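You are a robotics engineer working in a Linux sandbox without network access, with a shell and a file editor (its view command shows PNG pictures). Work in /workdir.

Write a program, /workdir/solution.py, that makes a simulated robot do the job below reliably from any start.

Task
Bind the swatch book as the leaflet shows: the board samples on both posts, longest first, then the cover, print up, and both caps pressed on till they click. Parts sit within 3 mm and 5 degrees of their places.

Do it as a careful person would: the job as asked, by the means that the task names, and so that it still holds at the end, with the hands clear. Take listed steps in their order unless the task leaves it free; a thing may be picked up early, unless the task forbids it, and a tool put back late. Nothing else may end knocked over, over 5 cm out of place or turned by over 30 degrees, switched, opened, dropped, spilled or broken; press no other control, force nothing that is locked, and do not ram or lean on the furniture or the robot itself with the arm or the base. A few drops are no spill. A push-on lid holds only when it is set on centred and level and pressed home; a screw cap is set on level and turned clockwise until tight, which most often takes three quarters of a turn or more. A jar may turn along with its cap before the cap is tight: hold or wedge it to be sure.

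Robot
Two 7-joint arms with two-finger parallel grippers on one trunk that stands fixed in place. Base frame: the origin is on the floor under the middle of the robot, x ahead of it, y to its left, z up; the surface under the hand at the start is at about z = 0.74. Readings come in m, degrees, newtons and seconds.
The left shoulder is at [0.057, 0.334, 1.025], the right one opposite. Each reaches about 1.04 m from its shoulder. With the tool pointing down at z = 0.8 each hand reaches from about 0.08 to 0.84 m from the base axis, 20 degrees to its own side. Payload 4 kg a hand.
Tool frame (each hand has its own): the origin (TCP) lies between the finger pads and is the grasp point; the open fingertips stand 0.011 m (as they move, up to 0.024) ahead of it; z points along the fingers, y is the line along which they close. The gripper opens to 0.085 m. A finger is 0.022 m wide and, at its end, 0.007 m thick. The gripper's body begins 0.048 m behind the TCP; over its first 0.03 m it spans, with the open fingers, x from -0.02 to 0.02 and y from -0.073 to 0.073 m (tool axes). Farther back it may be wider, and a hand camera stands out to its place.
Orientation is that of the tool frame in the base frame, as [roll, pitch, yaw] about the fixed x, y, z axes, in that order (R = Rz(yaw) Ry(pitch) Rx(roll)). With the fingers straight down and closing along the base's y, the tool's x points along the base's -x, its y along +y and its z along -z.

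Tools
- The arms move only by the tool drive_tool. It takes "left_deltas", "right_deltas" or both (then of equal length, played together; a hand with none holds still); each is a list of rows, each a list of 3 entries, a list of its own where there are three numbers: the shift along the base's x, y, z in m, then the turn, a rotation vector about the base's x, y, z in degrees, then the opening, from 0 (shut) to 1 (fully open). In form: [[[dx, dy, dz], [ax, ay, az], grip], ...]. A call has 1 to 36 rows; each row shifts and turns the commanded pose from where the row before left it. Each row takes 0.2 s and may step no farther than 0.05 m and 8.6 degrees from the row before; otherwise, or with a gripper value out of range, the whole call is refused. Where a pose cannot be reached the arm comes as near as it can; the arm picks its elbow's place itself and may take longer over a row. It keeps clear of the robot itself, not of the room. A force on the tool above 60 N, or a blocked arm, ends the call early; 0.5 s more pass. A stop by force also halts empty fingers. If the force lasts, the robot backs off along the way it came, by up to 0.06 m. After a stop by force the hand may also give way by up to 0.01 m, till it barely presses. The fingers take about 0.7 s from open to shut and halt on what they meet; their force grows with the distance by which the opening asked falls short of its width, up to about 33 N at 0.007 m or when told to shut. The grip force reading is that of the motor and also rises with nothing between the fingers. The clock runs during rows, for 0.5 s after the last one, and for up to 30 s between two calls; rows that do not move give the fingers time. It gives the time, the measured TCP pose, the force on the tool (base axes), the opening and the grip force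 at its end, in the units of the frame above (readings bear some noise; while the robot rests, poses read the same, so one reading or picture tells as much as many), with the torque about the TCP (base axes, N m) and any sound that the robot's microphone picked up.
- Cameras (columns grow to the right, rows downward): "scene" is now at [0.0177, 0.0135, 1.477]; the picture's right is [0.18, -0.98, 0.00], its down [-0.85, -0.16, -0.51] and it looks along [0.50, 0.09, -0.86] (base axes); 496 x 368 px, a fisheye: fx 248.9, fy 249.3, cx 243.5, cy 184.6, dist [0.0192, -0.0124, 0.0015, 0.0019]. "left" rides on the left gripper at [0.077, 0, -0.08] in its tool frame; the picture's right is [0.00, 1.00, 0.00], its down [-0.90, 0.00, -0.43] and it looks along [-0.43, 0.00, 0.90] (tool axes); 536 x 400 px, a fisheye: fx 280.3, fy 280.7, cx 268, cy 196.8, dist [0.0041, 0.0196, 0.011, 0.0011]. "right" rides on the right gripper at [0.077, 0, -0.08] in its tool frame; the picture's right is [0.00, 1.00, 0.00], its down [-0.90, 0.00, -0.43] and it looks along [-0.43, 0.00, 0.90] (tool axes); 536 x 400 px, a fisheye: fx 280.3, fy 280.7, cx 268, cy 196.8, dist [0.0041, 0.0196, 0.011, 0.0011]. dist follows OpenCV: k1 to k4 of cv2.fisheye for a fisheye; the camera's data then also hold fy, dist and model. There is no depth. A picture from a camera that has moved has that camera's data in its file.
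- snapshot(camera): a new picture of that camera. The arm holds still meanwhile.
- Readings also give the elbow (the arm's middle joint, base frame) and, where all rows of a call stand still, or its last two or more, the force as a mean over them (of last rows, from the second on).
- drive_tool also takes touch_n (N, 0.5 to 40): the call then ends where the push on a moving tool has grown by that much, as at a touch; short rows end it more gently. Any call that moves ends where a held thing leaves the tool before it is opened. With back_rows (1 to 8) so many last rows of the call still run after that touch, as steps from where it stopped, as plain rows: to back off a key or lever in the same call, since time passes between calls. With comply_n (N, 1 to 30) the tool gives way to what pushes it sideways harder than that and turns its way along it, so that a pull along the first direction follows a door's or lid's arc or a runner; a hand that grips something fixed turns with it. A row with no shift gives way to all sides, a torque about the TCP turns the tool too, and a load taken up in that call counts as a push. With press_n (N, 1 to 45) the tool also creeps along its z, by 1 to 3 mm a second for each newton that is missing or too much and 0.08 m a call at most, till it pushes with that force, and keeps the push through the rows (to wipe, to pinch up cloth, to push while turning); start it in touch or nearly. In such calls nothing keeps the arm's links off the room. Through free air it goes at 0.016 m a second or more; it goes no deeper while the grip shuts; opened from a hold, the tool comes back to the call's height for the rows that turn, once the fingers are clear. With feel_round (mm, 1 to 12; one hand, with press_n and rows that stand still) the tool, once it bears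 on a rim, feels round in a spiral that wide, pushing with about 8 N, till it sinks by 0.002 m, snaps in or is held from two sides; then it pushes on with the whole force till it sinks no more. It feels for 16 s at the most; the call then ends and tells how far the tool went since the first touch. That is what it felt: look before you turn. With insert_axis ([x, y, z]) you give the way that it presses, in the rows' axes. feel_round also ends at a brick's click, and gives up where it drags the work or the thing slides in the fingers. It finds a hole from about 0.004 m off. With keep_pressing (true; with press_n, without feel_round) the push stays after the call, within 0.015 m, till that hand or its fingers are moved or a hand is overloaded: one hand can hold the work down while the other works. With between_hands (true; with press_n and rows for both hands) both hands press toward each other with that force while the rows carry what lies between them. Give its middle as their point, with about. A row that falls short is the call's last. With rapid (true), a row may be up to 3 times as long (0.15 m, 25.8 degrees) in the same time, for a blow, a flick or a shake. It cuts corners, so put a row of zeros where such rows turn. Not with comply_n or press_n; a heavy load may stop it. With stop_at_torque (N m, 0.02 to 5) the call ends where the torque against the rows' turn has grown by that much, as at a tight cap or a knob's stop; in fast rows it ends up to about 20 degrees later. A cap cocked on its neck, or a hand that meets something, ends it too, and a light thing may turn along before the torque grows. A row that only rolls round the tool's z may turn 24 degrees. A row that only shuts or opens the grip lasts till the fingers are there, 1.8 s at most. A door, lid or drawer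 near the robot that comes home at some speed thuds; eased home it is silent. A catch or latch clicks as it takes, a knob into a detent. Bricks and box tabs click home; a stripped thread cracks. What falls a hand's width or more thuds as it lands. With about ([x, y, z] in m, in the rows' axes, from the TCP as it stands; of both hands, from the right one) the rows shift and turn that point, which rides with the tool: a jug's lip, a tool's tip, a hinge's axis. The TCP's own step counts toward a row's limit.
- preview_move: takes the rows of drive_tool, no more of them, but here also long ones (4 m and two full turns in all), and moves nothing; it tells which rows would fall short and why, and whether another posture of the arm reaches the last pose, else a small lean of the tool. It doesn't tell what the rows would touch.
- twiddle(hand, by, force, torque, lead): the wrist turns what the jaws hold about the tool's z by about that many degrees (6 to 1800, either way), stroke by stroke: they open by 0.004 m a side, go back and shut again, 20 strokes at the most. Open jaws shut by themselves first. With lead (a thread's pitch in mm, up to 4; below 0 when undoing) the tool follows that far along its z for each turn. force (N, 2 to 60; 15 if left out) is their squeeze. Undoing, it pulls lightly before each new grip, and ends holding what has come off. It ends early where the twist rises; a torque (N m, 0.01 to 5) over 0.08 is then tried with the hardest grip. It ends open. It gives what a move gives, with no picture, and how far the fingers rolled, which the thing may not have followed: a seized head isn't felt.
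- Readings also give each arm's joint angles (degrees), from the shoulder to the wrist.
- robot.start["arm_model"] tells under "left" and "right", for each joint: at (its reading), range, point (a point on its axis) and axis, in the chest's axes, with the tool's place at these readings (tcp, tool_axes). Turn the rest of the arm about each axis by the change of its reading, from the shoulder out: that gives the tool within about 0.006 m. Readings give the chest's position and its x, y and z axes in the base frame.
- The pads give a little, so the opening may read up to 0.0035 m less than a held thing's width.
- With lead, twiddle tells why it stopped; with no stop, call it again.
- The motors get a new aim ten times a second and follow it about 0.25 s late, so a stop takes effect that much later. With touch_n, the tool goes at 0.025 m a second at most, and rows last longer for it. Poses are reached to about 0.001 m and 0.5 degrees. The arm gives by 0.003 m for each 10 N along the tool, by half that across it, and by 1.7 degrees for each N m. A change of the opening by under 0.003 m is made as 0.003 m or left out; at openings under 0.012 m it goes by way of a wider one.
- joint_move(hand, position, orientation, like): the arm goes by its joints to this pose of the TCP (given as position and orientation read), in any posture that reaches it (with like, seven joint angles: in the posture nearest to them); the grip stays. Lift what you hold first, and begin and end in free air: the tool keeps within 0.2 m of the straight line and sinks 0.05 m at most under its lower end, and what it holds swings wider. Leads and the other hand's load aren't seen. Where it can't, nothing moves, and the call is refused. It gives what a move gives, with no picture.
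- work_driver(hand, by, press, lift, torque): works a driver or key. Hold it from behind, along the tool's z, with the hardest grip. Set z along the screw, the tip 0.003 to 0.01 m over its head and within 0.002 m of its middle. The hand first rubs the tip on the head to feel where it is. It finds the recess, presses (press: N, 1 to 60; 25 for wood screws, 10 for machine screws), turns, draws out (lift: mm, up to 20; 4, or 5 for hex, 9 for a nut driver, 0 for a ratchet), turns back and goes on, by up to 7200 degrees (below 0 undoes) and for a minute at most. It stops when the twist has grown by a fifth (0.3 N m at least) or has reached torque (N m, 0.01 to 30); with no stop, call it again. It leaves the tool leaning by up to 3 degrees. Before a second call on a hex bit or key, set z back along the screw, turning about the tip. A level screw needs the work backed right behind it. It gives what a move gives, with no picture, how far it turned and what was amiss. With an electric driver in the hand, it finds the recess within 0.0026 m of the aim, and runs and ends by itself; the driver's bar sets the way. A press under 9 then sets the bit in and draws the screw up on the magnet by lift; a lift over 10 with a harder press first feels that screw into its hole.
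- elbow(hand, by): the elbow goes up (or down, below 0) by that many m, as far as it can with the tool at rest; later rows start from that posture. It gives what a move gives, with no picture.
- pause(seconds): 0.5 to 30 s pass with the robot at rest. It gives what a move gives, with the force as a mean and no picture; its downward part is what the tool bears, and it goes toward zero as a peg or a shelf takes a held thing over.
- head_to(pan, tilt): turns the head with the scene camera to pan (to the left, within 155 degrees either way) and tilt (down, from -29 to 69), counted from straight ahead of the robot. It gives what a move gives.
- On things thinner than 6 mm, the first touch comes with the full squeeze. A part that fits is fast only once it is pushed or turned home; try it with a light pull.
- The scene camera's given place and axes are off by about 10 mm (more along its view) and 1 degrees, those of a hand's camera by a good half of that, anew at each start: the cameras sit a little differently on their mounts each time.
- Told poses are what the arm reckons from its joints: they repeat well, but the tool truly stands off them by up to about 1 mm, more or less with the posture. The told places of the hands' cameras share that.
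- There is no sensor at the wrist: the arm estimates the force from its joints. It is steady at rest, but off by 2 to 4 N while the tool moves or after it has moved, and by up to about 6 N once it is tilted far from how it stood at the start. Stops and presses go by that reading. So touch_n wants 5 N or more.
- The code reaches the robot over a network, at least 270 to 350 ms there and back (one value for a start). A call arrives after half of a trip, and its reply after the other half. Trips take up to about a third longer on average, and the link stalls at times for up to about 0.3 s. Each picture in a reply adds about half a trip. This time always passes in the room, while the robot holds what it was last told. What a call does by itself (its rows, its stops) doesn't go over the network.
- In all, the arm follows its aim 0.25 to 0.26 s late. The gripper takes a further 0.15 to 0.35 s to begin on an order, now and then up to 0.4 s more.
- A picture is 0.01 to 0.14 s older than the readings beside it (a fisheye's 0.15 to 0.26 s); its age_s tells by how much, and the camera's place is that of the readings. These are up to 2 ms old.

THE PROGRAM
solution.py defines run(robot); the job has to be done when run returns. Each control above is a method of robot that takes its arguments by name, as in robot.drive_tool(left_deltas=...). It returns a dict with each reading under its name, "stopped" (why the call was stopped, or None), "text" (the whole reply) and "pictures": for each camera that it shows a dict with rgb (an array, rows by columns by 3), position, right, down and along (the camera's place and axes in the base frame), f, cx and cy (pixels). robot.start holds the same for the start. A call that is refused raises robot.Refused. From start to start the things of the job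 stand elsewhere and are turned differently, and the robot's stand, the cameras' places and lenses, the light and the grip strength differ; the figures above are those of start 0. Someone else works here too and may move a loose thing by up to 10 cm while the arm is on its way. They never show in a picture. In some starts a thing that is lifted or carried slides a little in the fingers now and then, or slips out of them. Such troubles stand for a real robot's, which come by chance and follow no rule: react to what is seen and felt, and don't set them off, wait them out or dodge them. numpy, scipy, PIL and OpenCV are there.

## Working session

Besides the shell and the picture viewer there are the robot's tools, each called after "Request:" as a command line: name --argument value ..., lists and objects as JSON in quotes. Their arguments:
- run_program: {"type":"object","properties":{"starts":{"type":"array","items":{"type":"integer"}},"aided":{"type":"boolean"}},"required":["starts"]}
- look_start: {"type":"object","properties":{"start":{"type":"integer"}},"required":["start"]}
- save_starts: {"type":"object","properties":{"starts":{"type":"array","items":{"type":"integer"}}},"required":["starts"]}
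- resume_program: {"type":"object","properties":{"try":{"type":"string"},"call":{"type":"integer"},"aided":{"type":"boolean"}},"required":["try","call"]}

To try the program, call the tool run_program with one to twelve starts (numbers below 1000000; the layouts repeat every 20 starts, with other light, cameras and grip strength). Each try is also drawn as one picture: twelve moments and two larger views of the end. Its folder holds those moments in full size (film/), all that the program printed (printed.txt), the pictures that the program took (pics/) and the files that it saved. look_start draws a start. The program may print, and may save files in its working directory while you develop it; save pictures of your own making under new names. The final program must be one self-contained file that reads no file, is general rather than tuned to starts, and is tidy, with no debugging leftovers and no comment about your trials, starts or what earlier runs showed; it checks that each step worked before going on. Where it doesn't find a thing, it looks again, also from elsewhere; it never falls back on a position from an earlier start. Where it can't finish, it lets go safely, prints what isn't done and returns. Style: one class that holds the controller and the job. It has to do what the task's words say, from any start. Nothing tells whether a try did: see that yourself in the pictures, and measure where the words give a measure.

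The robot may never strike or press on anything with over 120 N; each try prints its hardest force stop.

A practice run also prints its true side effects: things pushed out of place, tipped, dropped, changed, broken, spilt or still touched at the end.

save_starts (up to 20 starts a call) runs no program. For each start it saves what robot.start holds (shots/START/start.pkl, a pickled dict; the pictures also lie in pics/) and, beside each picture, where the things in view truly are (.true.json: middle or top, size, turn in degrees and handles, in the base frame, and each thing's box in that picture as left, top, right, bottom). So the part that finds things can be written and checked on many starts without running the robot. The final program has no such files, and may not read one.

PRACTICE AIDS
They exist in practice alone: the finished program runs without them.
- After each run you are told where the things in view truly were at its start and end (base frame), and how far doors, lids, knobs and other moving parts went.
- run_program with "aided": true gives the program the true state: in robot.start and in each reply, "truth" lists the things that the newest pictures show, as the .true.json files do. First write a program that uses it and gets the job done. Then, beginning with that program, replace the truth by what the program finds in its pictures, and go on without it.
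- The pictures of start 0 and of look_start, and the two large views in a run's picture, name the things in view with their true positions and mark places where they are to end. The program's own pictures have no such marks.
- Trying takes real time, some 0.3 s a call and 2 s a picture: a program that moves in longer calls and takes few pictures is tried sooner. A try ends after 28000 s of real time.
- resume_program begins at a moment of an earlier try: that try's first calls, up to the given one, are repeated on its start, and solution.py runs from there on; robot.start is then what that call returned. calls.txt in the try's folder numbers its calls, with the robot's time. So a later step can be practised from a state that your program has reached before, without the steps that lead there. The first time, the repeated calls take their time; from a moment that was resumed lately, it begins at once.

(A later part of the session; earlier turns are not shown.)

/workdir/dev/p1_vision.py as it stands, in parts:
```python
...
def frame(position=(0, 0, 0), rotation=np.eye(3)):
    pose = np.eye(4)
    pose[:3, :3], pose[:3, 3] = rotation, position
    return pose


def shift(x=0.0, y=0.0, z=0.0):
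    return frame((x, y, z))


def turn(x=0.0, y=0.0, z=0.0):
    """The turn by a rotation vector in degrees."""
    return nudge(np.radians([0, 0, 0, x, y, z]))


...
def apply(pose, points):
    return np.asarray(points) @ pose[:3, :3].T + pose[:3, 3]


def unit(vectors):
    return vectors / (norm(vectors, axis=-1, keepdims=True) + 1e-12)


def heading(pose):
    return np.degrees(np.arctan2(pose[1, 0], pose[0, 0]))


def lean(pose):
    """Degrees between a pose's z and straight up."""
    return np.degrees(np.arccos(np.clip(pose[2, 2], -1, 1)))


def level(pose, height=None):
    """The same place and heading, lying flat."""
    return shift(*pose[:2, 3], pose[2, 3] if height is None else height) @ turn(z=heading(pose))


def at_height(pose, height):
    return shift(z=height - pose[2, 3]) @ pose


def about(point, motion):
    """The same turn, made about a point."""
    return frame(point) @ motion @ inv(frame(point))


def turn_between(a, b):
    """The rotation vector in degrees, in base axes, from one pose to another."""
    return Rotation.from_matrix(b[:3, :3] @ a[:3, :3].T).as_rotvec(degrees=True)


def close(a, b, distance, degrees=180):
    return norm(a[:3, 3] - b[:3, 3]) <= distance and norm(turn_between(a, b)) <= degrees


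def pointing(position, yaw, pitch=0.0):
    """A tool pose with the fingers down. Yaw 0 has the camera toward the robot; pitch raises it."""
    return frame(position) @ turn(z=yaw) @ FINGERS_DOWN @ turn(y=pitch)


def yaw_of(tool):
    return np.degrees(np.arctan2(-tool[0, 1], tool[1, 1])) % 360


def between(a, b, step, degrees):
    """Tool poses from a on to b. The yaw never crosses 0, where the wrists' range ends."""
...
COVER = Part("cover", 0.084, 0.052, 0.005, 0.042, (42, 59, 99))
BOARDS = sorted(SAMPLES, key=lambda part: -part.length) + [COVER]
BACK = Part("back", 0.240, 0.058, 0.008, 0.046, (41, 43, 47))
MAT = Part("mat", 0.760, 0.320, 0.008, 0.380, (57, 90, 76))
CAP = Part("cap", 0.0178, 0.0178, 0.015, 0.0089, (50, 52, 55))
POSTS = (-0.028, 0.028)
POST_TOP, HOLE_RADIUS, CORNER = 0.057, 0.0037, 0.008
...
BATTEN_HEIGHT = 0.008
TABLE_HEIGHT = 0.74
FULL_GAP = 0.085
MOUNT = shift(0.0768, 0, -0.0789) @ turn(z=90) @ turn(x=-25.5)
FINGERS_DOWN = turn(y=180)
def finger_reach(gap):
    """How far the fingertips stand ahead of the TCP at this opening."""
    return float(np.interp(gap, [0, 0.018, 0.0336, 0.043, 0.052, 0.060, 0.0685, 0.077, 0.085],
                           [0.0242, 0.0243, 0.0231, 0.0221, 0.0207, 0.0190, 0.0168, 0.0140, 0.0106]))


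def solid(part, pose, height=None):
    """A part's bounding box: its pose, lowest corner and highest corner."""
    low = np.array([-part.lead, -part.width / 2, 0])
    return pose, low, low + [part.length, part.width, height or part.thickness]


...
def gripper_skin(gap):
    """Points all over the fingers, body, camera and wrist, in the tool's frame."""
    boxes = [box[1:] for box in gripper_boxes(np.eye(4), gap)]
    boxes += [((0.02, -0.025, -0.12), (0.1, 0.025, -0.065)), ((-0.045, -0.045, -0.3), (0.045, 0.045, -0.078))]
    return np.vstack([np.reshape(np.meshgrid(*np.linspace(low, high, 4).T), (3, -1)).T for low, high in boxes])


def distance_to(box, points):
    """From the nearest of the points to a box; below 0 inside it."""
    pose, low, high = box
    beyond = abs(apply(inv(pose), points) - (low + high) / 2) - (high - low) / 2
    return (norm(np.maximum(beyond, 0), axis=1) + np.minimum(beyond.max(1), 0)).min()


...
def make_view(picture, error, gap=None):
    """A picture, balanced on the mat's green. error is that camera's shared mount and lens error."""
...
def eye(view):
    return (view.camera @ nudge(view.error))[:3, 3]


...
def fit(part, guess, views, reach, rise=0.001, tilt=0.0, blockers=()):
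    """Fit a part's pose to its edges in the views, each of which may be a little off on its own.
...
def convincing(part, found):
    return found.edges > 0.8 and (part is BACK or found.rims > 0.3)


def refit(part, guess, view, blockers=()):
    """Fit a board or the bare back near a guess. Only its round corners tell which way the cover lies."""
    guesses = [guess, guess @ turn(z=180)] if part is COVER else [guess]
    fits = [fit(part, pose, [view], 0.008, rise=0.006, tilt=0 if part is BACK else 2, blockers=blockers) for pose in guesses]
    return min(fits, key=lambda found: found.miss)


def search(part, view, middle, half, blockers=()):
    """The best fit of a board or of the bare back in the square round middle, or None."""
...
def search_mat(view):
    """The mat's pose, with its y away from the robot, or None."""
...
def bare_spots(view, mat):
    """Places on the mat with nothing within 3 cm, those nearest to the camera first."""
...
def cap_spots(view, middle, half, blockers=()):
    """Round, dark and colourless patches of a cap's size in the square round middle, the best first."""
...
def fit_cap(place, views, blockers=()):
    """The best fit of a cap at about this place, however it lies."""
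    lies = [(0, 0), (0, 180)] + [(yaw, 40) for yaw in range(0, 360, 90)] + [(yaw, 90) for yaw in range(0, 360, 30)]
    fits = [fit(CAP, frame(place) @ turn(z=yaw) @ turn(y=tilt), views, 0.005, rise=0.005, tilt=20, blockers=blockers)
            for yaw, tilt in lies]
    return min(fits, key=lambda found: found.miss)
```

```bash
cd /workdir; cat > dev/p2_job.py <<'E'


# ---------------------------------------------------------------- the job

SIDES = {"left": 1, "right": -1}
SHOULDER = np.array([0.057, 0.334])
REACH = 0.70
RESTING_JOINTS = {"left": [14, 12, 30, 104, -6, 66, -71], "right": [-12, 11, -1, 103, 0, 66, 101]}
WORKING_YAW = 270
TRAVEL_RISE = 0.100
BOARD_GAP, BOARD_GRIP, CAP_GAP = 0.062, 0.049, 0.030
TOUCH = 6
TRIES = 5
ZERO = [0.0, 0.0, 0.0]


def resting(hand):
    return pointing((0.40, 0.42 * SIDES[hand], 1.02), WORKING_YAW)


def stretch(hand, pose):
    return norm(pose[:2, 3] - SHOULDER * [1, SIDES[hand]])


def looking_at(point, yaw, pitch, distance):
    """The tool pose whose camera has the point at this distance, in the open part of its picture."""
    tool = pointing(point, yaw, pitch)
    return frame(point - apply(tool @ MOUNT, (0, -0.15 * distance, distance))) @ tool


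def lowest_tip(tool, gap):
    tips = [(x, y, finger_reach(gap)) for x in (-0.011, 0.011) for y in (-gap / 2, gap / 2)]
    return apply(tool, tips)[:, 2].min()


class Binder:
    def __init__(self, robot):
        self.robot = robot
        self.reading = robot.start
        self.gaps = dict.fromkeys(SIDES, FULL_GAP)
        self.errors = {camera: np.zeros(9) for camera in (*SIDES, "scene")}
        self.hand = None
        self.held = None
        self.mat = None
        self.places = {}
        self.bound = []
        self.capped = []
        self.clicked = False

    # ------------------------------------------------------------ moving and looking

    def tool(self, hand=None):
        hand = hand or self.hand
        axes = Rotation.from_euler("xyz", self.reading[hand + "_orientation"], degrees=True)
        return frame(self.reading[hand + "_position"], axes.as_matrix())

    def gap(self, hand=None):
        return self.reading[(hand or self.hand) + "_finger_gap"]

    def rows(self, poses, step, degrees=8, hand=None):
        path = [self.tool(hand)]
        for pose in poses:
            path += between(path[-1], pose, step, degrees)
        opening = self.gaps[hand or self.hand] / FULL_GAP
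        return [[(b - a)[:3, 3].tolist(), turn_between(a, b).tolist(), opening] for a, b in zip(path, path[1:])]

    def still(self, count, hand=None):
        return [[ZERO, ZERO, self.gaps[hand or self.hand] / FULL_GAP]] * count

    def drive(self, rows, hand=None, **options):
        """Play the rows; False if something stopped them."""
        for first in range(0, len(rows), 36):
            self.reading = self.robot.drive_tool(**{f"{hand or self.hand}_deltas": rows[first:first + 36]}, **options)
            self.clicked |= any(sound in self.reading["text"] for sound in ("snap", "click"))
            if self.reading["stopped"] or "out of reach" in self.reading["text"]:
                return False
        return True

    def move(self, *poses, within=0.002, hand=None):
        """Go through free air, and make up for what is left over; True on arrival."""
        for _ in range(3):
            if not self.drive(self.rows(poses, 0.03 if self.held else 0.04, hand=hand) + self.still(1, hand), hand):
                return False
            poses = poses[-1:]
            if close(self.tool(hand), poses[0], within, 1):
                break
        return close(self.tool(hand), poses[0], 0.003, 2)

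    def feel_to(self, pose, step=0.005):
        """Go slowly to the pose or to a touch; gives how far short of it the tool is."""
        self.drive(self.rows([pose], step), touch_n=TOUCH)
        return norm((pose - self.tool())[:3, 3])

    def clear_of_table(self, pose):
        return at_height(pose, max(pose[2, 3], self.table() + TRAVEL_RISE))

    def travel(self, pose, hand=None):
        """Go up, across and down to a pose."""
        here = self.tool(hand)
        way = [self.clear_of_table(end) for end in (here, pose) if self.clear_of_table(end)[2, 3] > end[2, 3] + 0.002]
        return self.move(*way, pose, hand=hand)

    def lift(self):
        return self.move(self.clear_of_table(self.tool()))

    def reaches(self, *poses):
        reply = self.robot.preview_move(**{self.hand + "_deltas": self.rows(poses, 0.2, 30)})
        return "would fall short" not in reply["text"]

    def set_gap(self, gap):
        self.gaps[self.hand] = gap
        self.drive(self.still(1))

    def use(self, hand):
        """Work with this hand from now on, with the other one out of the way."""
        if self.hand not in (None, hand):
            self.travel(resting(self.hand))
        self.hand = hand

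    def use_nearer(self, pose, to_book=False):
        """Take the hand that suits a place and, if need be, also reaches the book."""
        ends = [pose, self.places[BACK]] if to_book and BACK in self.places else [pose]
        self.use(min(SIDES, key=lambda hand: stretch(hand, pose) - 0.12 * (hand == self.hand)
                     + 10 * max(0, max(stretch(hand, end) for end in ends) - REACH)))

    def look(self, camera=None):
        camera = camera or self.hand
        picture = self.robot.snapshot(camera=camera)["pictures"][camera]
        return make_view(picture, self.errors[camera], self.gap(camera) if camera in SIDES else None)

    # ------------------------------------------------------------ where things are

    def table(self):
        return TABLE_HEIGHT if self.mat is None else self.mat[2, 3]

    def mat_top(self):
        return self.table() + MAT.thickness

    def floor(self, point):
        """The height of the mat or the table under a point."""
        inside = (abs(apply(inv(self.mat), point)[:2]) < (MAT.length / 2, MAT.width / 2)).all()
        return self.mat_top() if inside else self.table()

    def rise(self, part):
        """How high a part's underside lies in the book."""
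        return 0.0 if part is BACK else BACK.thickness + sum(board.thickness for board in BOARDS[:BOARDS.index(part)])

    def seat(self, part):
        return self.places[BACK] @ shift(z=self.rise(part))

    def cap_seat(self, post):
        return self.places[BACK] @ shift(post, 0, self.rise(COVER) + COVER.thickness + 0.001 + CAP.thickness / 2)

    def stack_boxes(self):
        return [solid(board, self.seat(board)) for board in self.bound] + self.cap_boxes()

    def cap_boxes(self):
        return [solid(CAP, self.cap_seat(post) @ shift(z=-CAP.thickness / 2)) for post in self.capped]

    def held_boxes(self, view):
        if not self.held or view.gap is None:
            return []
        part = self.held.part
        return [solid(part, view.tool @ self.held.pose @ shift(z=-CAP.thickness / 2 * (part is CAP)))]

    def find(self, part, view):
        """Find a loose board or the book in a view, first where it was last; notes its place."""
        shown = self.bound[-1] if part is BACK and self.bound else part
        rise = self.rise(shown) if part is BACK else BATTEN_HEIGHT
        blockers = self.held_boxes(view)
        found = None
        if part in self.places:
            last = self.places[part] @ shift(z=rise * (part is BACK))
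            found = refit(shown, last, view, blockers + (self.cap_boxes() if part is BACK else []))
        if not found or not convincing(shown, found) or found.seen < 0.3:
            middle = at_height(self.mat, self.mat_top() + rise + shown.thickness)[:3, 3]
            found = search(shown, view, middle, 0.48, blockers)
        if found and part is BACK and shown is COVER and part in self.places and found.pose[:3, 0] @ last[:3, 0] < 0:
            found.pose = found.pose @ turn(z=180)
        if found:
            self.places[part] = level(found.pose, self.mat_top()) if part is BACK else found.pose
        return found

    def confirm_book(self, view):
        """Sharpen the book's place on the edges of its back; False if they aren't there."""
        book = self.places[BACK]
        found = fit(BACK, book, [view], 0.002, rise=0.0005, blockers=self.held_boxes(view) + self.stack_boxes())
        if found.edges < 0.75 or found.seen < 0.08 or not close(found.pose, book, 0.003, 3):
            return False
        self.places[BACK] = level(found.pose, self.mat_top())
        return True

    def views_of_mat(self):
        """Views from above all along the mat, the nearest places first, then from other sides."""
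        stations = [self.mat @ shift(x, -0.02, MAT.thickness) for x in (0, -0.27, 0.27)]
        stations.sort(key=lambda station: norm((station - self.tool())[:2, 3]))
        for yaw, distance in ((WORKING_YAW, 0.33), (150, 0.38)):
            for station in stations:
                if not self.held:
                    self.use_nearer(station)
                if stretch(self.hand, station) < REACH:
                    self.travel(looking_at(station[:3, 3], yaw, 0, distance))
                    yield self.look()
        self.travel(resting(self.hand))
        yield self.look("scene")

    def seek(self, part):
        if not any(self.find(part, view) for view in self.views_of_mat()):
            raise RuntimeError(f"the {part.name} is nowhere to be seen")

    # ------------------------------------------------------------ getting ready

    def get_ready(self):
        for hand, side in SIDES.items():
            self.move(frame((0.38, 0.38 * side, 1.08), self.tool(hand)[:3, :3]), hand=hand)
        for hand in SIDES:
            angles = Rotation.from_matrix(resting(hand)[:3, :3]).as_euler("xyz", degrees=True)
            try:
                self.reading = self.robot.joint_move(hand=hand, position=resting(hand)[:3, 3].tolist(),
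                                                     orientation=angles.tolist(), like=RESTING_JOINTS[hand])
            except self.robot.Refused:
                self.move(resting(hand), hand=hand)

    def survey(self):
        view = self.look("scene")
        self.mat = search_mat(view)
        for pan, tilt in ((0, 60), (25, 55), (-25, 55), (0, 45)):
            if self.mat is None:
                self.reading = self.robot.head_to(pan=pan, tilt=tilt)
                view = self.look("scene")
                self.mat = search_mat(view)
        if self.mat is None:
            raise RuntimeError("the mat is nowhere to be seen")
        for part in (BACK, *BOARDS):
            self.find(part, view)

    def measure_table(self, view):
        """Touch a bare spot of the mat lightly, to learn its height."""
        self.gaps[self.hand] = 0
        for spot in bare_spots(view, self.mat)[:200:40]:
            touching = pointing(spot + [0, 0, finger_reach(0)], yaw_of(self.tool()))
            if self.travel(self.clear_of_table(touching)) and self.feel_to(shift(z=0.012) @ touching) < 0.003:
                short = self.feel_to(shift(z=-0.012) @ touching, 0.001)
                height = self.tool()[2, 3] - finger_reach(0)
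                if short > 0.002:
                    self.lift()
                    self.mat = at_height(self.mat, height - MAT.thickness)
                    return
        raise RuntimeError("the mat's height couldn't be felt")

    def calibrate_camera(self, hand):
        """Learn how the hand's camera truly sits, from the parts on its side as seen from all round."""
        self.use(hand)
        target = apply(self.mat, (-0.17 * SIDES[hand], 0, MAT.thickness))
        for _ in range(2):
            self.gaps[hand] = FULL_GAP
            views, sightings, first = [], [], {}
            for yaw, pitch in ((300, 20), (225, -20), (160, 10), (90, -5), (WORKING_YAW, -10)):
                self.travel(looking_at(target, yaw, pitch, 0.26))
                views.append(self.look())
            self.measure_table(views[-1])
            for view in views:
                for part in (BACK, *BOARDS):
                    if part in self.places and unit(eye(view) - self.places[part][:3, 3])[2] < 0.6:
                        continue
                    found = self.find(part, view)
                    if found and found.seen > 0.5 and lean(found.pose) < 2:
                        rest = level(found.pose, self.mat_top() + BATTEN_HEIGHT * (part is not BACK))
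                        if close(first.setdefault(part, rest), rest, 0.03, 4):
                            sightings.append((part, first[part], found.traces[0]))
            if len(sightings) >= 8:
                error, agreed = calibrate(sightings)
                if agreed > 0.85:
                    self.errors[hand][:] = error
                    found = fit(MAT, self.mat, views, 0.03, rise=0.0003)
                    if found.edges > 0.5:
                        self.mat = level(found.pose, self.table())
                    return
        raise RuntimeError(f"the {hand} camera's pictures don't agree with each other")

    # ------------------------------------------------------------ carrying

    def grasp(self, part, pose):
        """Shut on a part that lies at this pose, and lift it; True if it came along."""
        self.held = SimpleNamespace(part=part, pose=inv(self.tool()) @ pose, taken=self.tool())
        self.set_gap(0 if part is CAP else BOARD_GRIP)
        if self.holding():
            self.lift()
        return self.holding()

    def holding(self):
        """Whether the part is still between the fingers; if not, they open and withdraw."""
        if self.held and not self.gaps[self.hand] + 0.0015 < self.gap() < self.held.part.width + 0.005:
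            self.release()
        return self.held is not None

    def release(self):
        part, self.held = self.held.part, None
        self.set_gap(CAP_GAP if part is CAP else BOARD_GAP)
        self.move(self.tool() @ shift(z=-0.02), self.clear_of_table(self.tool() @ shift(z=-0.02)))

    def measure_hold(self, view):
        """Measure how the part sits in the fingers, where it may have slid or swung."""
        part, last = self.held.part, self.held.pose
        pivot = (0, 0, finger_reach(self.gap()) - 0.005)
        guesses = [last] + [about(pivot, turn(y=swing)) @ shift(x, 0, z) @ last
                            for swing in (0, 10, -10, 22, 35) for x, z in ((0, 0.003), (0.01, 0), (-0.01, 0))]
        for guess in guesses:
            found = fit(part, view.tool @ guess, [view], 0.003 if part is CAP else 0.005,
                        rise=0.001 if part is CAP else 0.005, tilt=3 if part is CAP else 8)
            if found.edges > 0.8 and found.rims > 0.5:
                self.held.pose = inv(view.tool) @ found.pose
                return True
        return False

    def put_back(self):
        """Set the part down where it was taken from."""
        if self.travel(self.clear_of_table(self.held.taken)) and self.holding():
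            self.feel_to(shift(z=0.001) @ self.held.taken)
        if self.held:
            self.release()

    def beside_book(self):
        """A tool pose from which the camera sees the book past what the hand holds."""
        book = self.places[BACK]
        poses = [at_height(book @ shift(0.03, way * 0.065) @ FINGERS_DOWN, self.table() + TRAVEL_RISE) for way in (1, -1)]
        return min(poses, key=lambda pose: norm((pose - self.tool())[:2, 3]) + 10 * max(0, stretch(self.hand, pose) - REACH)
                   + 10 * max(0, apply(inv(self.mat), pose[:3, 3])[1] - 0.14))

    def tool_for(self, target):
        """The tool pose that brings the held part to the target; a cap may be turned any way round its axis."""
        hold = self.held.pose
        if self.held.part is CAP:
            hold = hold @ turn(z=-heading(FINGERS_DOWN @ hold))
        return target @ inv(hold)

    def line_up(self, above):
        """Bring the held part to a pose just over the posts, given in the book's frame."""
        doubted = False
        for _ in range(TRIES):
            last = self.places[BACK]
            self.travel(self.beside_book())
            if not self.holding():
                return False
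            view = self.look()
            if not self.measure_hold(view):
                return False
            if not self.find(BACK, view):
                self.seek(BACK)
                continue
            if not close(self.places[BACK], last, 0.02, 10):
                continue
            hover = self.tool_for(self.places[BACK] @ above @ shift(z=0.009))
            self.move(frame(self.tool()[:3, 3], hover[:3, :3]), at_height(hover, max(hover[2, 3], self.tool()[2, 3])), hover)
            if not self.holding():
                return False
            view = self.look()
            self.measure_hold(view)
            if self.confirm_book(view) or doubted:
                return self.move(self.tool_for(self.places[BACK] @ above), within=0.0006) and self.holding()
            doubted = True
        return False

    # ------------------------------------------------------------ boards

    def inspect(self, board):
        """Bring a hand over a board and measure it from close by; gives that view."""
        for _ in range(TRIES):
            if board not in self.places:
                self.seek(board)
            last = self.places[board]
            self.use_nearer(last, to_book=True)
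            self.gaps[self.hand] = BOARD_GAP
            self.travel(at_height(level(last) @ FINGERS_DOWN, self.table() + TRAVEL_RISE))
            view = self.look()
            if not self.find(board, view):
                del self.places[board]
            elif close(self.places[board], last, 0.015, 15):
                return view
        raise RuntimeError(f"the {board.name} couldn't be measured")

    def pick_board(self, board):
        """Take a board by its long edges, between the holes."""
        pose = self.places[board]
        grip = pose @ shift(z=finger_reach(board.width) - 0.002) @ FINGERS_DOWN
        grip = shift(z=max(0, self.floor(pose[:3, 3]) + 0.0002 - lowest_tip(grip, board.width))) @ grip
        if self.move(self.clear_of_table(grip)) and self.feel_to(grip) < 0.0025:
            found = fit(board, pose, [self.look()], 0.004, rise=0.002, tilt=2)
            if convincing(board, found) and close(found.pose, pose, 0.004, 4):
                return self.grasp(board, found.pose)
        self.lift()
        return False

    def on_posts(self, pose):
        """Whether both holes of a board at this pose are round the posts."""
        holes = apply(inv(self.places[BACK]) @ pose, [(post, 0, 0) for post in POSTS])
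        return norm(holes[:, :2] - [(post, 0) for post in POSTS], axis=1).max() < 0.0035 and holes[:, 2].max() < POST_TOP - 0.004

    def thread(self, board):
        """Lower the held board over the posts, and let go with the fingertips just above the stack."""
        for _ in range(3):
            if not self.line_up(shift(z=POST_TOP + 0.002)):
                break
            seated = self.tool_for(self.seat(board))
            stack_top = self.seat(board)[2, 3]
            self.feel_to(at_height(self.tool(), seated[2, 3] + max(0.0008, stack_top + 0.0015 - lowest_tip(seated, board.width))))
            self.places[board] = self.seat(board)
            if not self.holding():
                return
            if self.measure_hold(self.look()) and self.on_posts(self.tool() @ self.held.pose):
                self.release()
                return
            self.lift()
        if self.holding():
            self.put_back()

    def tamp(self, board):
        """Push a board that hangs on the posts down between them."""
        self.set_gap(0)
        down = self.seat(board) @ shift(z=board.thickness + finger_reach(0) + 0.0005) @ FINGERS_DOWN
        if self.move(self.clear_of_table(down)):
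            self.feel_to(down)
        self.lift()

    def bind(self, board):
        for _ in range(2 * TRIES):
            view = self.inspect(board)
            pose = self.places[board]
            if BACK not in self.places:
                self.seek(BACK)
            elif not self.on_posts(pose):
                if self.pick_board(board):
                    self.thread(board)
            elif close(pose, self.seat(board), 0.003, 3):
                self.bound.append(board)
                self.confirm_book(view)
                return
            else:
                self.tamp(board)
        raise RuntimeError(f"the {board.name} wouldn't go onto the posts")

    # ------------------------------------------------------------ caps

    def caps_in(self, view):
        """The places of the loose caps in a view, the nearest first."""
        blockers = self.stack_boxes()
        middle = at_height(self.mat, self.mat_top() + CAP.thickness / 2)[:3, 3]
        places = []
        for spot in cap_spots(view, middle, 0.5, blockers):
            if apply(inv(self.mat), spot)[1] < MAT.width / 2 + 0.07 and unit(eye(view) - spot)[2] > 0.55:
                found = fit_cap(spot, [view], blockers)
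                if found.edges > 0.85 and found.seen > 0.6:
                    places.append(found.pose[:3, 3])
        return sorted(places, key=lambda place: norm(place - view.tool[:3, 3]))

    def inspect_cap(self, place):
        """Measure the cap at about this place from two sides; gives its pose and the last view, or None."""
        self.use_nearer(frame(place), to_book=True)
        self.gaps[self.hand] = CAP_GAP
        for _ in range(2):
            x, y, _ = apply(inv(self.mat), place)
            views = []
            for along, across in ((0.085, -0.075 * np.sign(y)), (0.0, 0.0)):
                position = apply(self.mat, (x + along, min(y + across, 0.14), TRAVEL_RISE))
                self.travel(pointing(position, WORKING_YAW))
                views.append(self.look())
            places = sorted(self.caps_in(views[-1]), key=lambda other: norm(other - place))
            if not places:
                return None
            moved, place = norm((places[0] - place)[:2]), places[0]
            found = fit_cap(place, views, self.stack_boxes())
            if moved < 0.03 and found.edges > 0.75 and abs(found.pose[2, 3] - self.mat_top() - 0.01) < 0.016:
                return found.pose, views[0]
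        return None

    def seek_cap(self):
        last = self.places.pop(CAP, None)
        result = None if last is None else self.inspect_cap(last[:3, 3])
        if result:
            return result
        for view in self.views_of_mat():
            for place in self.caps_in(view):
                result = self.inspect_cap(place)
                if result:
                    return result
        raise RuntimeError("a cap is nowhere to be seen")

    def room(self, tool, gap, others=()):
        """How far the gripper at this pose stays from the table, mat, book, leaflet and other caps, less a margin."""
        skin = apply(tool, gripper_skin(gap))
        book = self.places[BACK]
        leaflet = self.mat @ shift(y=MAT.width / 2 + 0.02) @ turn(x=-27)
        gaps = [skin[:, 2].min() - self.table() - 0.0015,
                distance_to(solid(MAT, self.mat), skin) - 0.002,
                distance_to(solid(BACK, book, self.rise(COVER)), skin) - 0.003,
                distance_to(solid(COVER, book, POST_TOP + 0.008), skin) - 0.003,
                -apply(inv(leaflet), skin)[:, 1].max() - 0.005]
        return min(gaps + [norm(skin - other, axis=1).min() - 0.014 for other in others])

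    def cap_grips(self, cap, others):
        """Tool poses that take a cap, those with room first, and of them those that best bring it upright."""
        options = []
        for yaw in range(5, 360, 5):
            across = abs(pointing(ZERO, yaw)[:3, 1] @ cap[:3, 2])
            if 0.1 < across < 0.98 or lean(cap) % 174 < 6 and yaw % 15:
                continue
            for pitch in range(-30, 61, 5 if 6 < lean(cap) < 60 else 15):
                tool = pointing(cap[:3, 3], yaw, pitch)
                askew = lean(FINGERS_DOWN @ inv(tool) @ cap)
                left = self.best_pitch(inv(tool) @ cap)[1]
                cost = 20 * (askew > 8) + max(left - 12, 0) + 0.15 * abs(pitch) + 0.02 * abs(yaw - WORKING_YAW) + askew / 10
                for offset in (0, 0.004, -0.004):
                    options.append((cost + 2 * bool(offset), tool @ shift(offset, 0, 0.004 - finger_reach(CAP.width))))
        ranked = []
        for cost, tool in sorted(options, key=lambda option: option[0]):
            room = self.room(tool, CAP_GAP, others)
            if room > 0:
                yield tool
            elif room > -0.003:
                ranked.append((-room, tool))
        yield from (tool for _, tool in sorted(ranked, key=lambda option: option[0]))

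    @staticmethod
    def best_pitch(hold):
        """The tool's pitch at which a cap so held is set down upright or else on its side, and how far it then leans."""
        leans = {pitch: lean(pointing(ZERO, 0, pitch) @ hold) for pitch in range(-30, 61, 5)}
        pitch = min(leans, key=leans.get)
        if leans[pitch] > 30:
            pitch = min(leans, key=lambda pitch: abs(leans[pitch] - 90) + abs(pitch) / 100)
        return pitch, leans[pitch]

    def pick_cap(self, cap, view):
        others = [place for place in self.caps_in(view) if norm(place - cap[:3, 3]) > 0.012]
        for grip, _ in zip(self.cap_grips(cap, others), range(40)):
            before = grip @ shift(z=-0.025)
            if self.reaches(self.clear_of_table(before), before, grip):
                break
        else:
            raise RuntimeError("a cap lies where the fingers can't take it")
        if self.travel(self.clear_of_table(before)):
            self.feel_to(before)
            if self.move(before, within=0.001) and self.feel_to(grip, 0.004) < 0.002:
                return self.grasp(CAP, cap)
        self.lift()
        return False

    def turn_cap(self, view):
        """Set the held cap down on a bare spot, as much nearer to upright as the wrist allows."""
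        self.measure_hold(self.look())
        pitch, tilt = self.best_pitch(self.held.pose)
        depth = CAP.thickness / 2 * abs(np.cos(np.radians(tilt))) + CAP.width / 2 * np.sin(np.radians(tilt))
        yaws = (WORKING_YAW,) if abs(pitch) < 20 else (180 - 90 * SIDES[self.hand] * np.sign(pitch), 180, WORKING_YAW)
        spots = [spot for spot in bare_spots(view, self.mat) if stretch(self.hand, frame(spot)) < REACH - 0.1]
        spots.sort(key=lambda spot: abs(apply(inv(self.mat), spot)[1] + 0.06) + 0.3 * norm(spot - eye(view)))
        for yaw in yaws:
            previews = 0
            for spot in spots[::3]:
                tool = pointing(ZERO, yaw, pitch)
                tool = frame(spot + [0, 0, depth + 0.0005] - apply(tool, self.held.pose[:3, 3])) @ tool
                tool = shift(z=max(0, self.mat_top() + 0.002 - lowest_tip(tool, CAP_GAP))) @ tool
                if previews > 5 or self.room(shift(z=0.002) @ tool, CAP_GAP) < 0:
                    continue
                previews += 1
                if self.reaches(self.clear_of_table(tool), tool):
                    self.places[CAP] = tool @ self.held.pose
                    if self.travel(shift(z=0.025) @ tool) and self.holding():
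                        self.feel_to(tool, 0.003)
                        self.release()
                    elif self.holding():
                        self.put_back()
                    return
        self.put_back()

    def set_cap(self, post):
        """Set the held cap onto a post and let go; True if the post went into it."""
        for _ in range(3):
            if not self.line_up(shift(post, 0, POST_TOP + CAP.thickness / 2 + 0.003)):
                break
            self.clicked = False
            home = at_height(self.tool(), self.tool_for(self.cap_seat(post))[2, 3])
            self.feel_to(home, 0.002)
            if self.holding() and self.tool()[2, 3] > home[2, 3] + 0.005:
                self.drive(self.still(5), press_n=10, feel_round=4)
            self.places[CAP] = self.cap_seat(post)
            if not self.holding():
                return False
            if self.tool()[2, 3] < home[2, 3] + 0.005:
                self.release()
                return True
            self.lift()
        if self.holding():
            self.put_back()
        return False

    def cap_on(self, post):
        """Look whether a cap sits on this post."""
        for _ in range(TRIES):
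            last = self.places[BACK]
            self.travel(at_height(last @ shift(post + 0.01) @ FINGERS_DOWN, self.table() + TRAVEL_RISE + 0.01))
            view = self.look()
            if not self.find(BACK, view):
                self.seek(BACK)
            elif close(self.places[BACK], last, 0.015, 10):
                self.confirm_book(view)
                found = fit(CAP, self.cap_seat(post), [view], 0.003, rise=0.002, tilt=3)
                return found.edges > 0.6 and close(found.pose, self.cap_seat(post), 0.005, 10)
        raise RuntimeError("the book couldn't be measured")

    def press_cap(self, post):
        """Press the cap home with the shut fingertips, harder each time, till it clicks."""
        self.set_gap(0)
        on_top = self.cap_seat(post) @ shift(z=CAP.thickness / 2 + finger_reach(0)) @ FINGERS_DOWN
        self.move(shift(z=0.006) @ on_top, within=0.001)
        self.feel_to(shift(z=-0.004) @ on_top, 0.002)
        for force in (25, 45):
            if not self.clicked:
                self.drive(self.still(6), press_n=force)
        self.move(shift(z=0.02) @ on_top)
        self.set_gap(CAP_GAP)

    def fit_cap_on(self, post):
        for _ in range(2 * TRIES):
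            cap, view = self.seek_cap()
            self.places[CAP] = cap
            if not self.pick_cap(cap, view):
                continue
            if lean(FINGERS_DOWN @ self.held.pose) > 8:
                self.turn_cap(view)
                continue
            self.set_cap(post)
            if self.cap_on(post):
                self.places.pop(CAP, None)
                self.capped.append(post)
                break
        else:
            raise RuntimeError("a cap wouldn't go onto its post")
        for _ in range(3):
            if not self.clicked:
                self.press_cap(post)
            if self.cap_on(post) and self.clicked:
                return
        raise RuntimeError("a cap didn't click home")

    # ------------------------------------------------------------ the whole

    def work(self):
        steps = [(f"the {board.name} on the posts", self.bind, board) for board in BOARDS]
        steps += [(f"the {name} cap pressed home", self.fit_cap_on, post) for name, post in zip(("first", "second"), POSTS[::-1])]
        try:
            self.get_ready()
            self.survey()
            for hand in reversed(SIDES):
                self.calibrate_camera(hand)
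            while steps:
                _, step, subject = steps[0]
                step(subject)
                steps.pop(0)
            print("The swatch book is bound.")
        except (RuntimeError, self.robot.Refused) as trouble:
            print(f"Stopped: {trouble}. Not done: {', '.join(step[0] for step in steps)}.")
            if self.held:
                self.put_back()
        if self.hand:
            self.travel(resting(self.hand))


def run(robot):
    Binder(robot).work()
E
cat > dev/p3_dev.py <<'E'


# ======== development wrapper (not part of the final program)
import pickle, time, functools, traceback
np.set_printoptions(precision=1, suppress=True, linewidth=220)
def _p(pose):
    return f"{np.round(pose[:3,3]*1e3,1).tolist()} h{heading(pose):.1f} l{lean(pose):.1f}"
class Proxy:
    def __init__(s, robot):
        s.r = robot; s.start = robot.start; s.Refused = robot.Refused; s.log = [('start', {}, robot.start)]; s.t = 0; s.b = None
    def __getattr__(s, name):
        def call(**kw):
            try: out = getattr(s.r, name)(**kw)
            except s.Refused as e:
                print(f'  #{len(s.log)} {name} REFUSED {e}'); s.log.append((name, kw, str(e))); raise
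            s.log.append((name, kw, out)); s.t = out.get('time', s.t)
            extra = [x[:170] for x in out.get('text', '').split('\n') if x and not x.startswith(('left_', 'right_', 'time', 'chest', 'head', 'left joints', 'right joints', 'taken', 'stops so far'))]
            if name in ('drive_tool', 'joint_move'):
                h = kw.get('hand') or ('left' if 'left_deltas' in kw else 'right')
                opts = {k: v for k, v in kw.items() if not k.endswith('deltas') and name == 'drive_tool'}
                print(f"  #{len(s.log)-1} t{s.t} {h[0]} {np.array(out[h+'_position'])*1e3} {np.array(out[h+'_orientation'])} F{np.array(out[h+'_wrist_force'])} gap {out[h+'_finger_gap']*1e3:.1f} J{[round(a) for a in out[h+'_joint angles']]}", opts or '', extra or '')
            else: print(f"  #{len(s.log)-1} {name}", kw if name != 'preview_move' else '', extra or '')
            return out
        return call
def _show(a):
    if isinstance(a, Part): return a.name
    if isinstance(a, np.ndarray) and a.shape == (4, 4): return _p(a)
    if isinstance(a, np.ndarray): return str(a * 1e3)
    if isinstance(a, SimpleNamespace): return f"{_p(a.pose)} e{a.edges:.2f} r{a.rims:.2f} s{a.seen:.2f} m{a.miss:.2f}" if hasattr(a, 'miss') else 'view'
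    if isinstance(a, (tuple, list)): return '(' + ', '.join(map(_show, a)) + ')'
    return str(a)
def _trace(name, enter=False):
    f = getattr(Binder, name)
    def g(self, *a, **k):
        if enter: print(f'> {name} {_show(a)}')
        r = f(self, *a, **k)
        x = ''
        if name == 'measure_hold' and self.held: x = _p(FINGERS_DOWN @ self.held.pose)
        if name in ('confirm_book', 'line_up'): x = _p(self.places[BACK])
        if name in ('measure_table', 'calibrate_camera', 'survey'): x = _p(self.mat)
        print(f'< {name} {_show(a)} = {_show(r)} {x}')
        return r
    setattr(Binder, name, g)
for _n in 'find confirm_book measure_hold measure_table survey pick_board line_up on_posts caps_in inspect_cap pick_cap set_cap cap_on'.split(): _trace(_n)
for _n in 'bind seek put_back tamp turn_cap press_cap fit_cap_on calibrate_camera'.split(): _trace(_n, True)
_cal = calibrate
def calibrate(S):
    e, ok = _cal(S); print(f'< calibrate n{len(S)} t{e[:3]*1e3} r{np.round(np.degrees(e[3:6]),2).tolist()} f{e[6]*100:.2f}% c{e[7:9]} ok{ok:.3f}'); return e, ok
def run(robot):
    p = Proxy(robot)
    try: main(Binder(p))
    except Exception: traceback.print_exc(file=__import__('sys').stdout)
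    finally: pickle.dump(p.log, open('log.pkl', 'wb'))
def main(b): b.work()
E
cat > dev/mk.sh <<'E'
#!/bin/sh
# mk.sh final | dev [extra.py]
cd /workdir
if [ "$1" = final ]; then cat dev/p1_vision.py dev/p2_job.py > solution.py; else cat dev/p1_vision.py dev/p2_job.py dev/p3_dev.py $2 > solution.py; fi
python3 -c "import solution" && wc -l solution.py
E
chmod +x dev/mk.sh
cat > dev/x1.py <<'E'
def main(b):
    b.get_ready(); b.survey()
    for h in ('right','left'): b.calibrate_camera(h)
    p=b.tool()
    b.move(pointing((0.55,0.5,1.1),270)); b.move(pointing((0.55,0.5,1.1),270)); 
    b.drive([[[0,0.04,0],ZERO,0]]*20); b.drive([[[0,-0.02,0],ZERO,0]]*2); b.drive([[[0,-0.02,0],ZERO,0]]*2)
    b.travel(resting('left'))
E
dev/mk.sh dev dev/x1.py
```

```text
1286 solution.py
```

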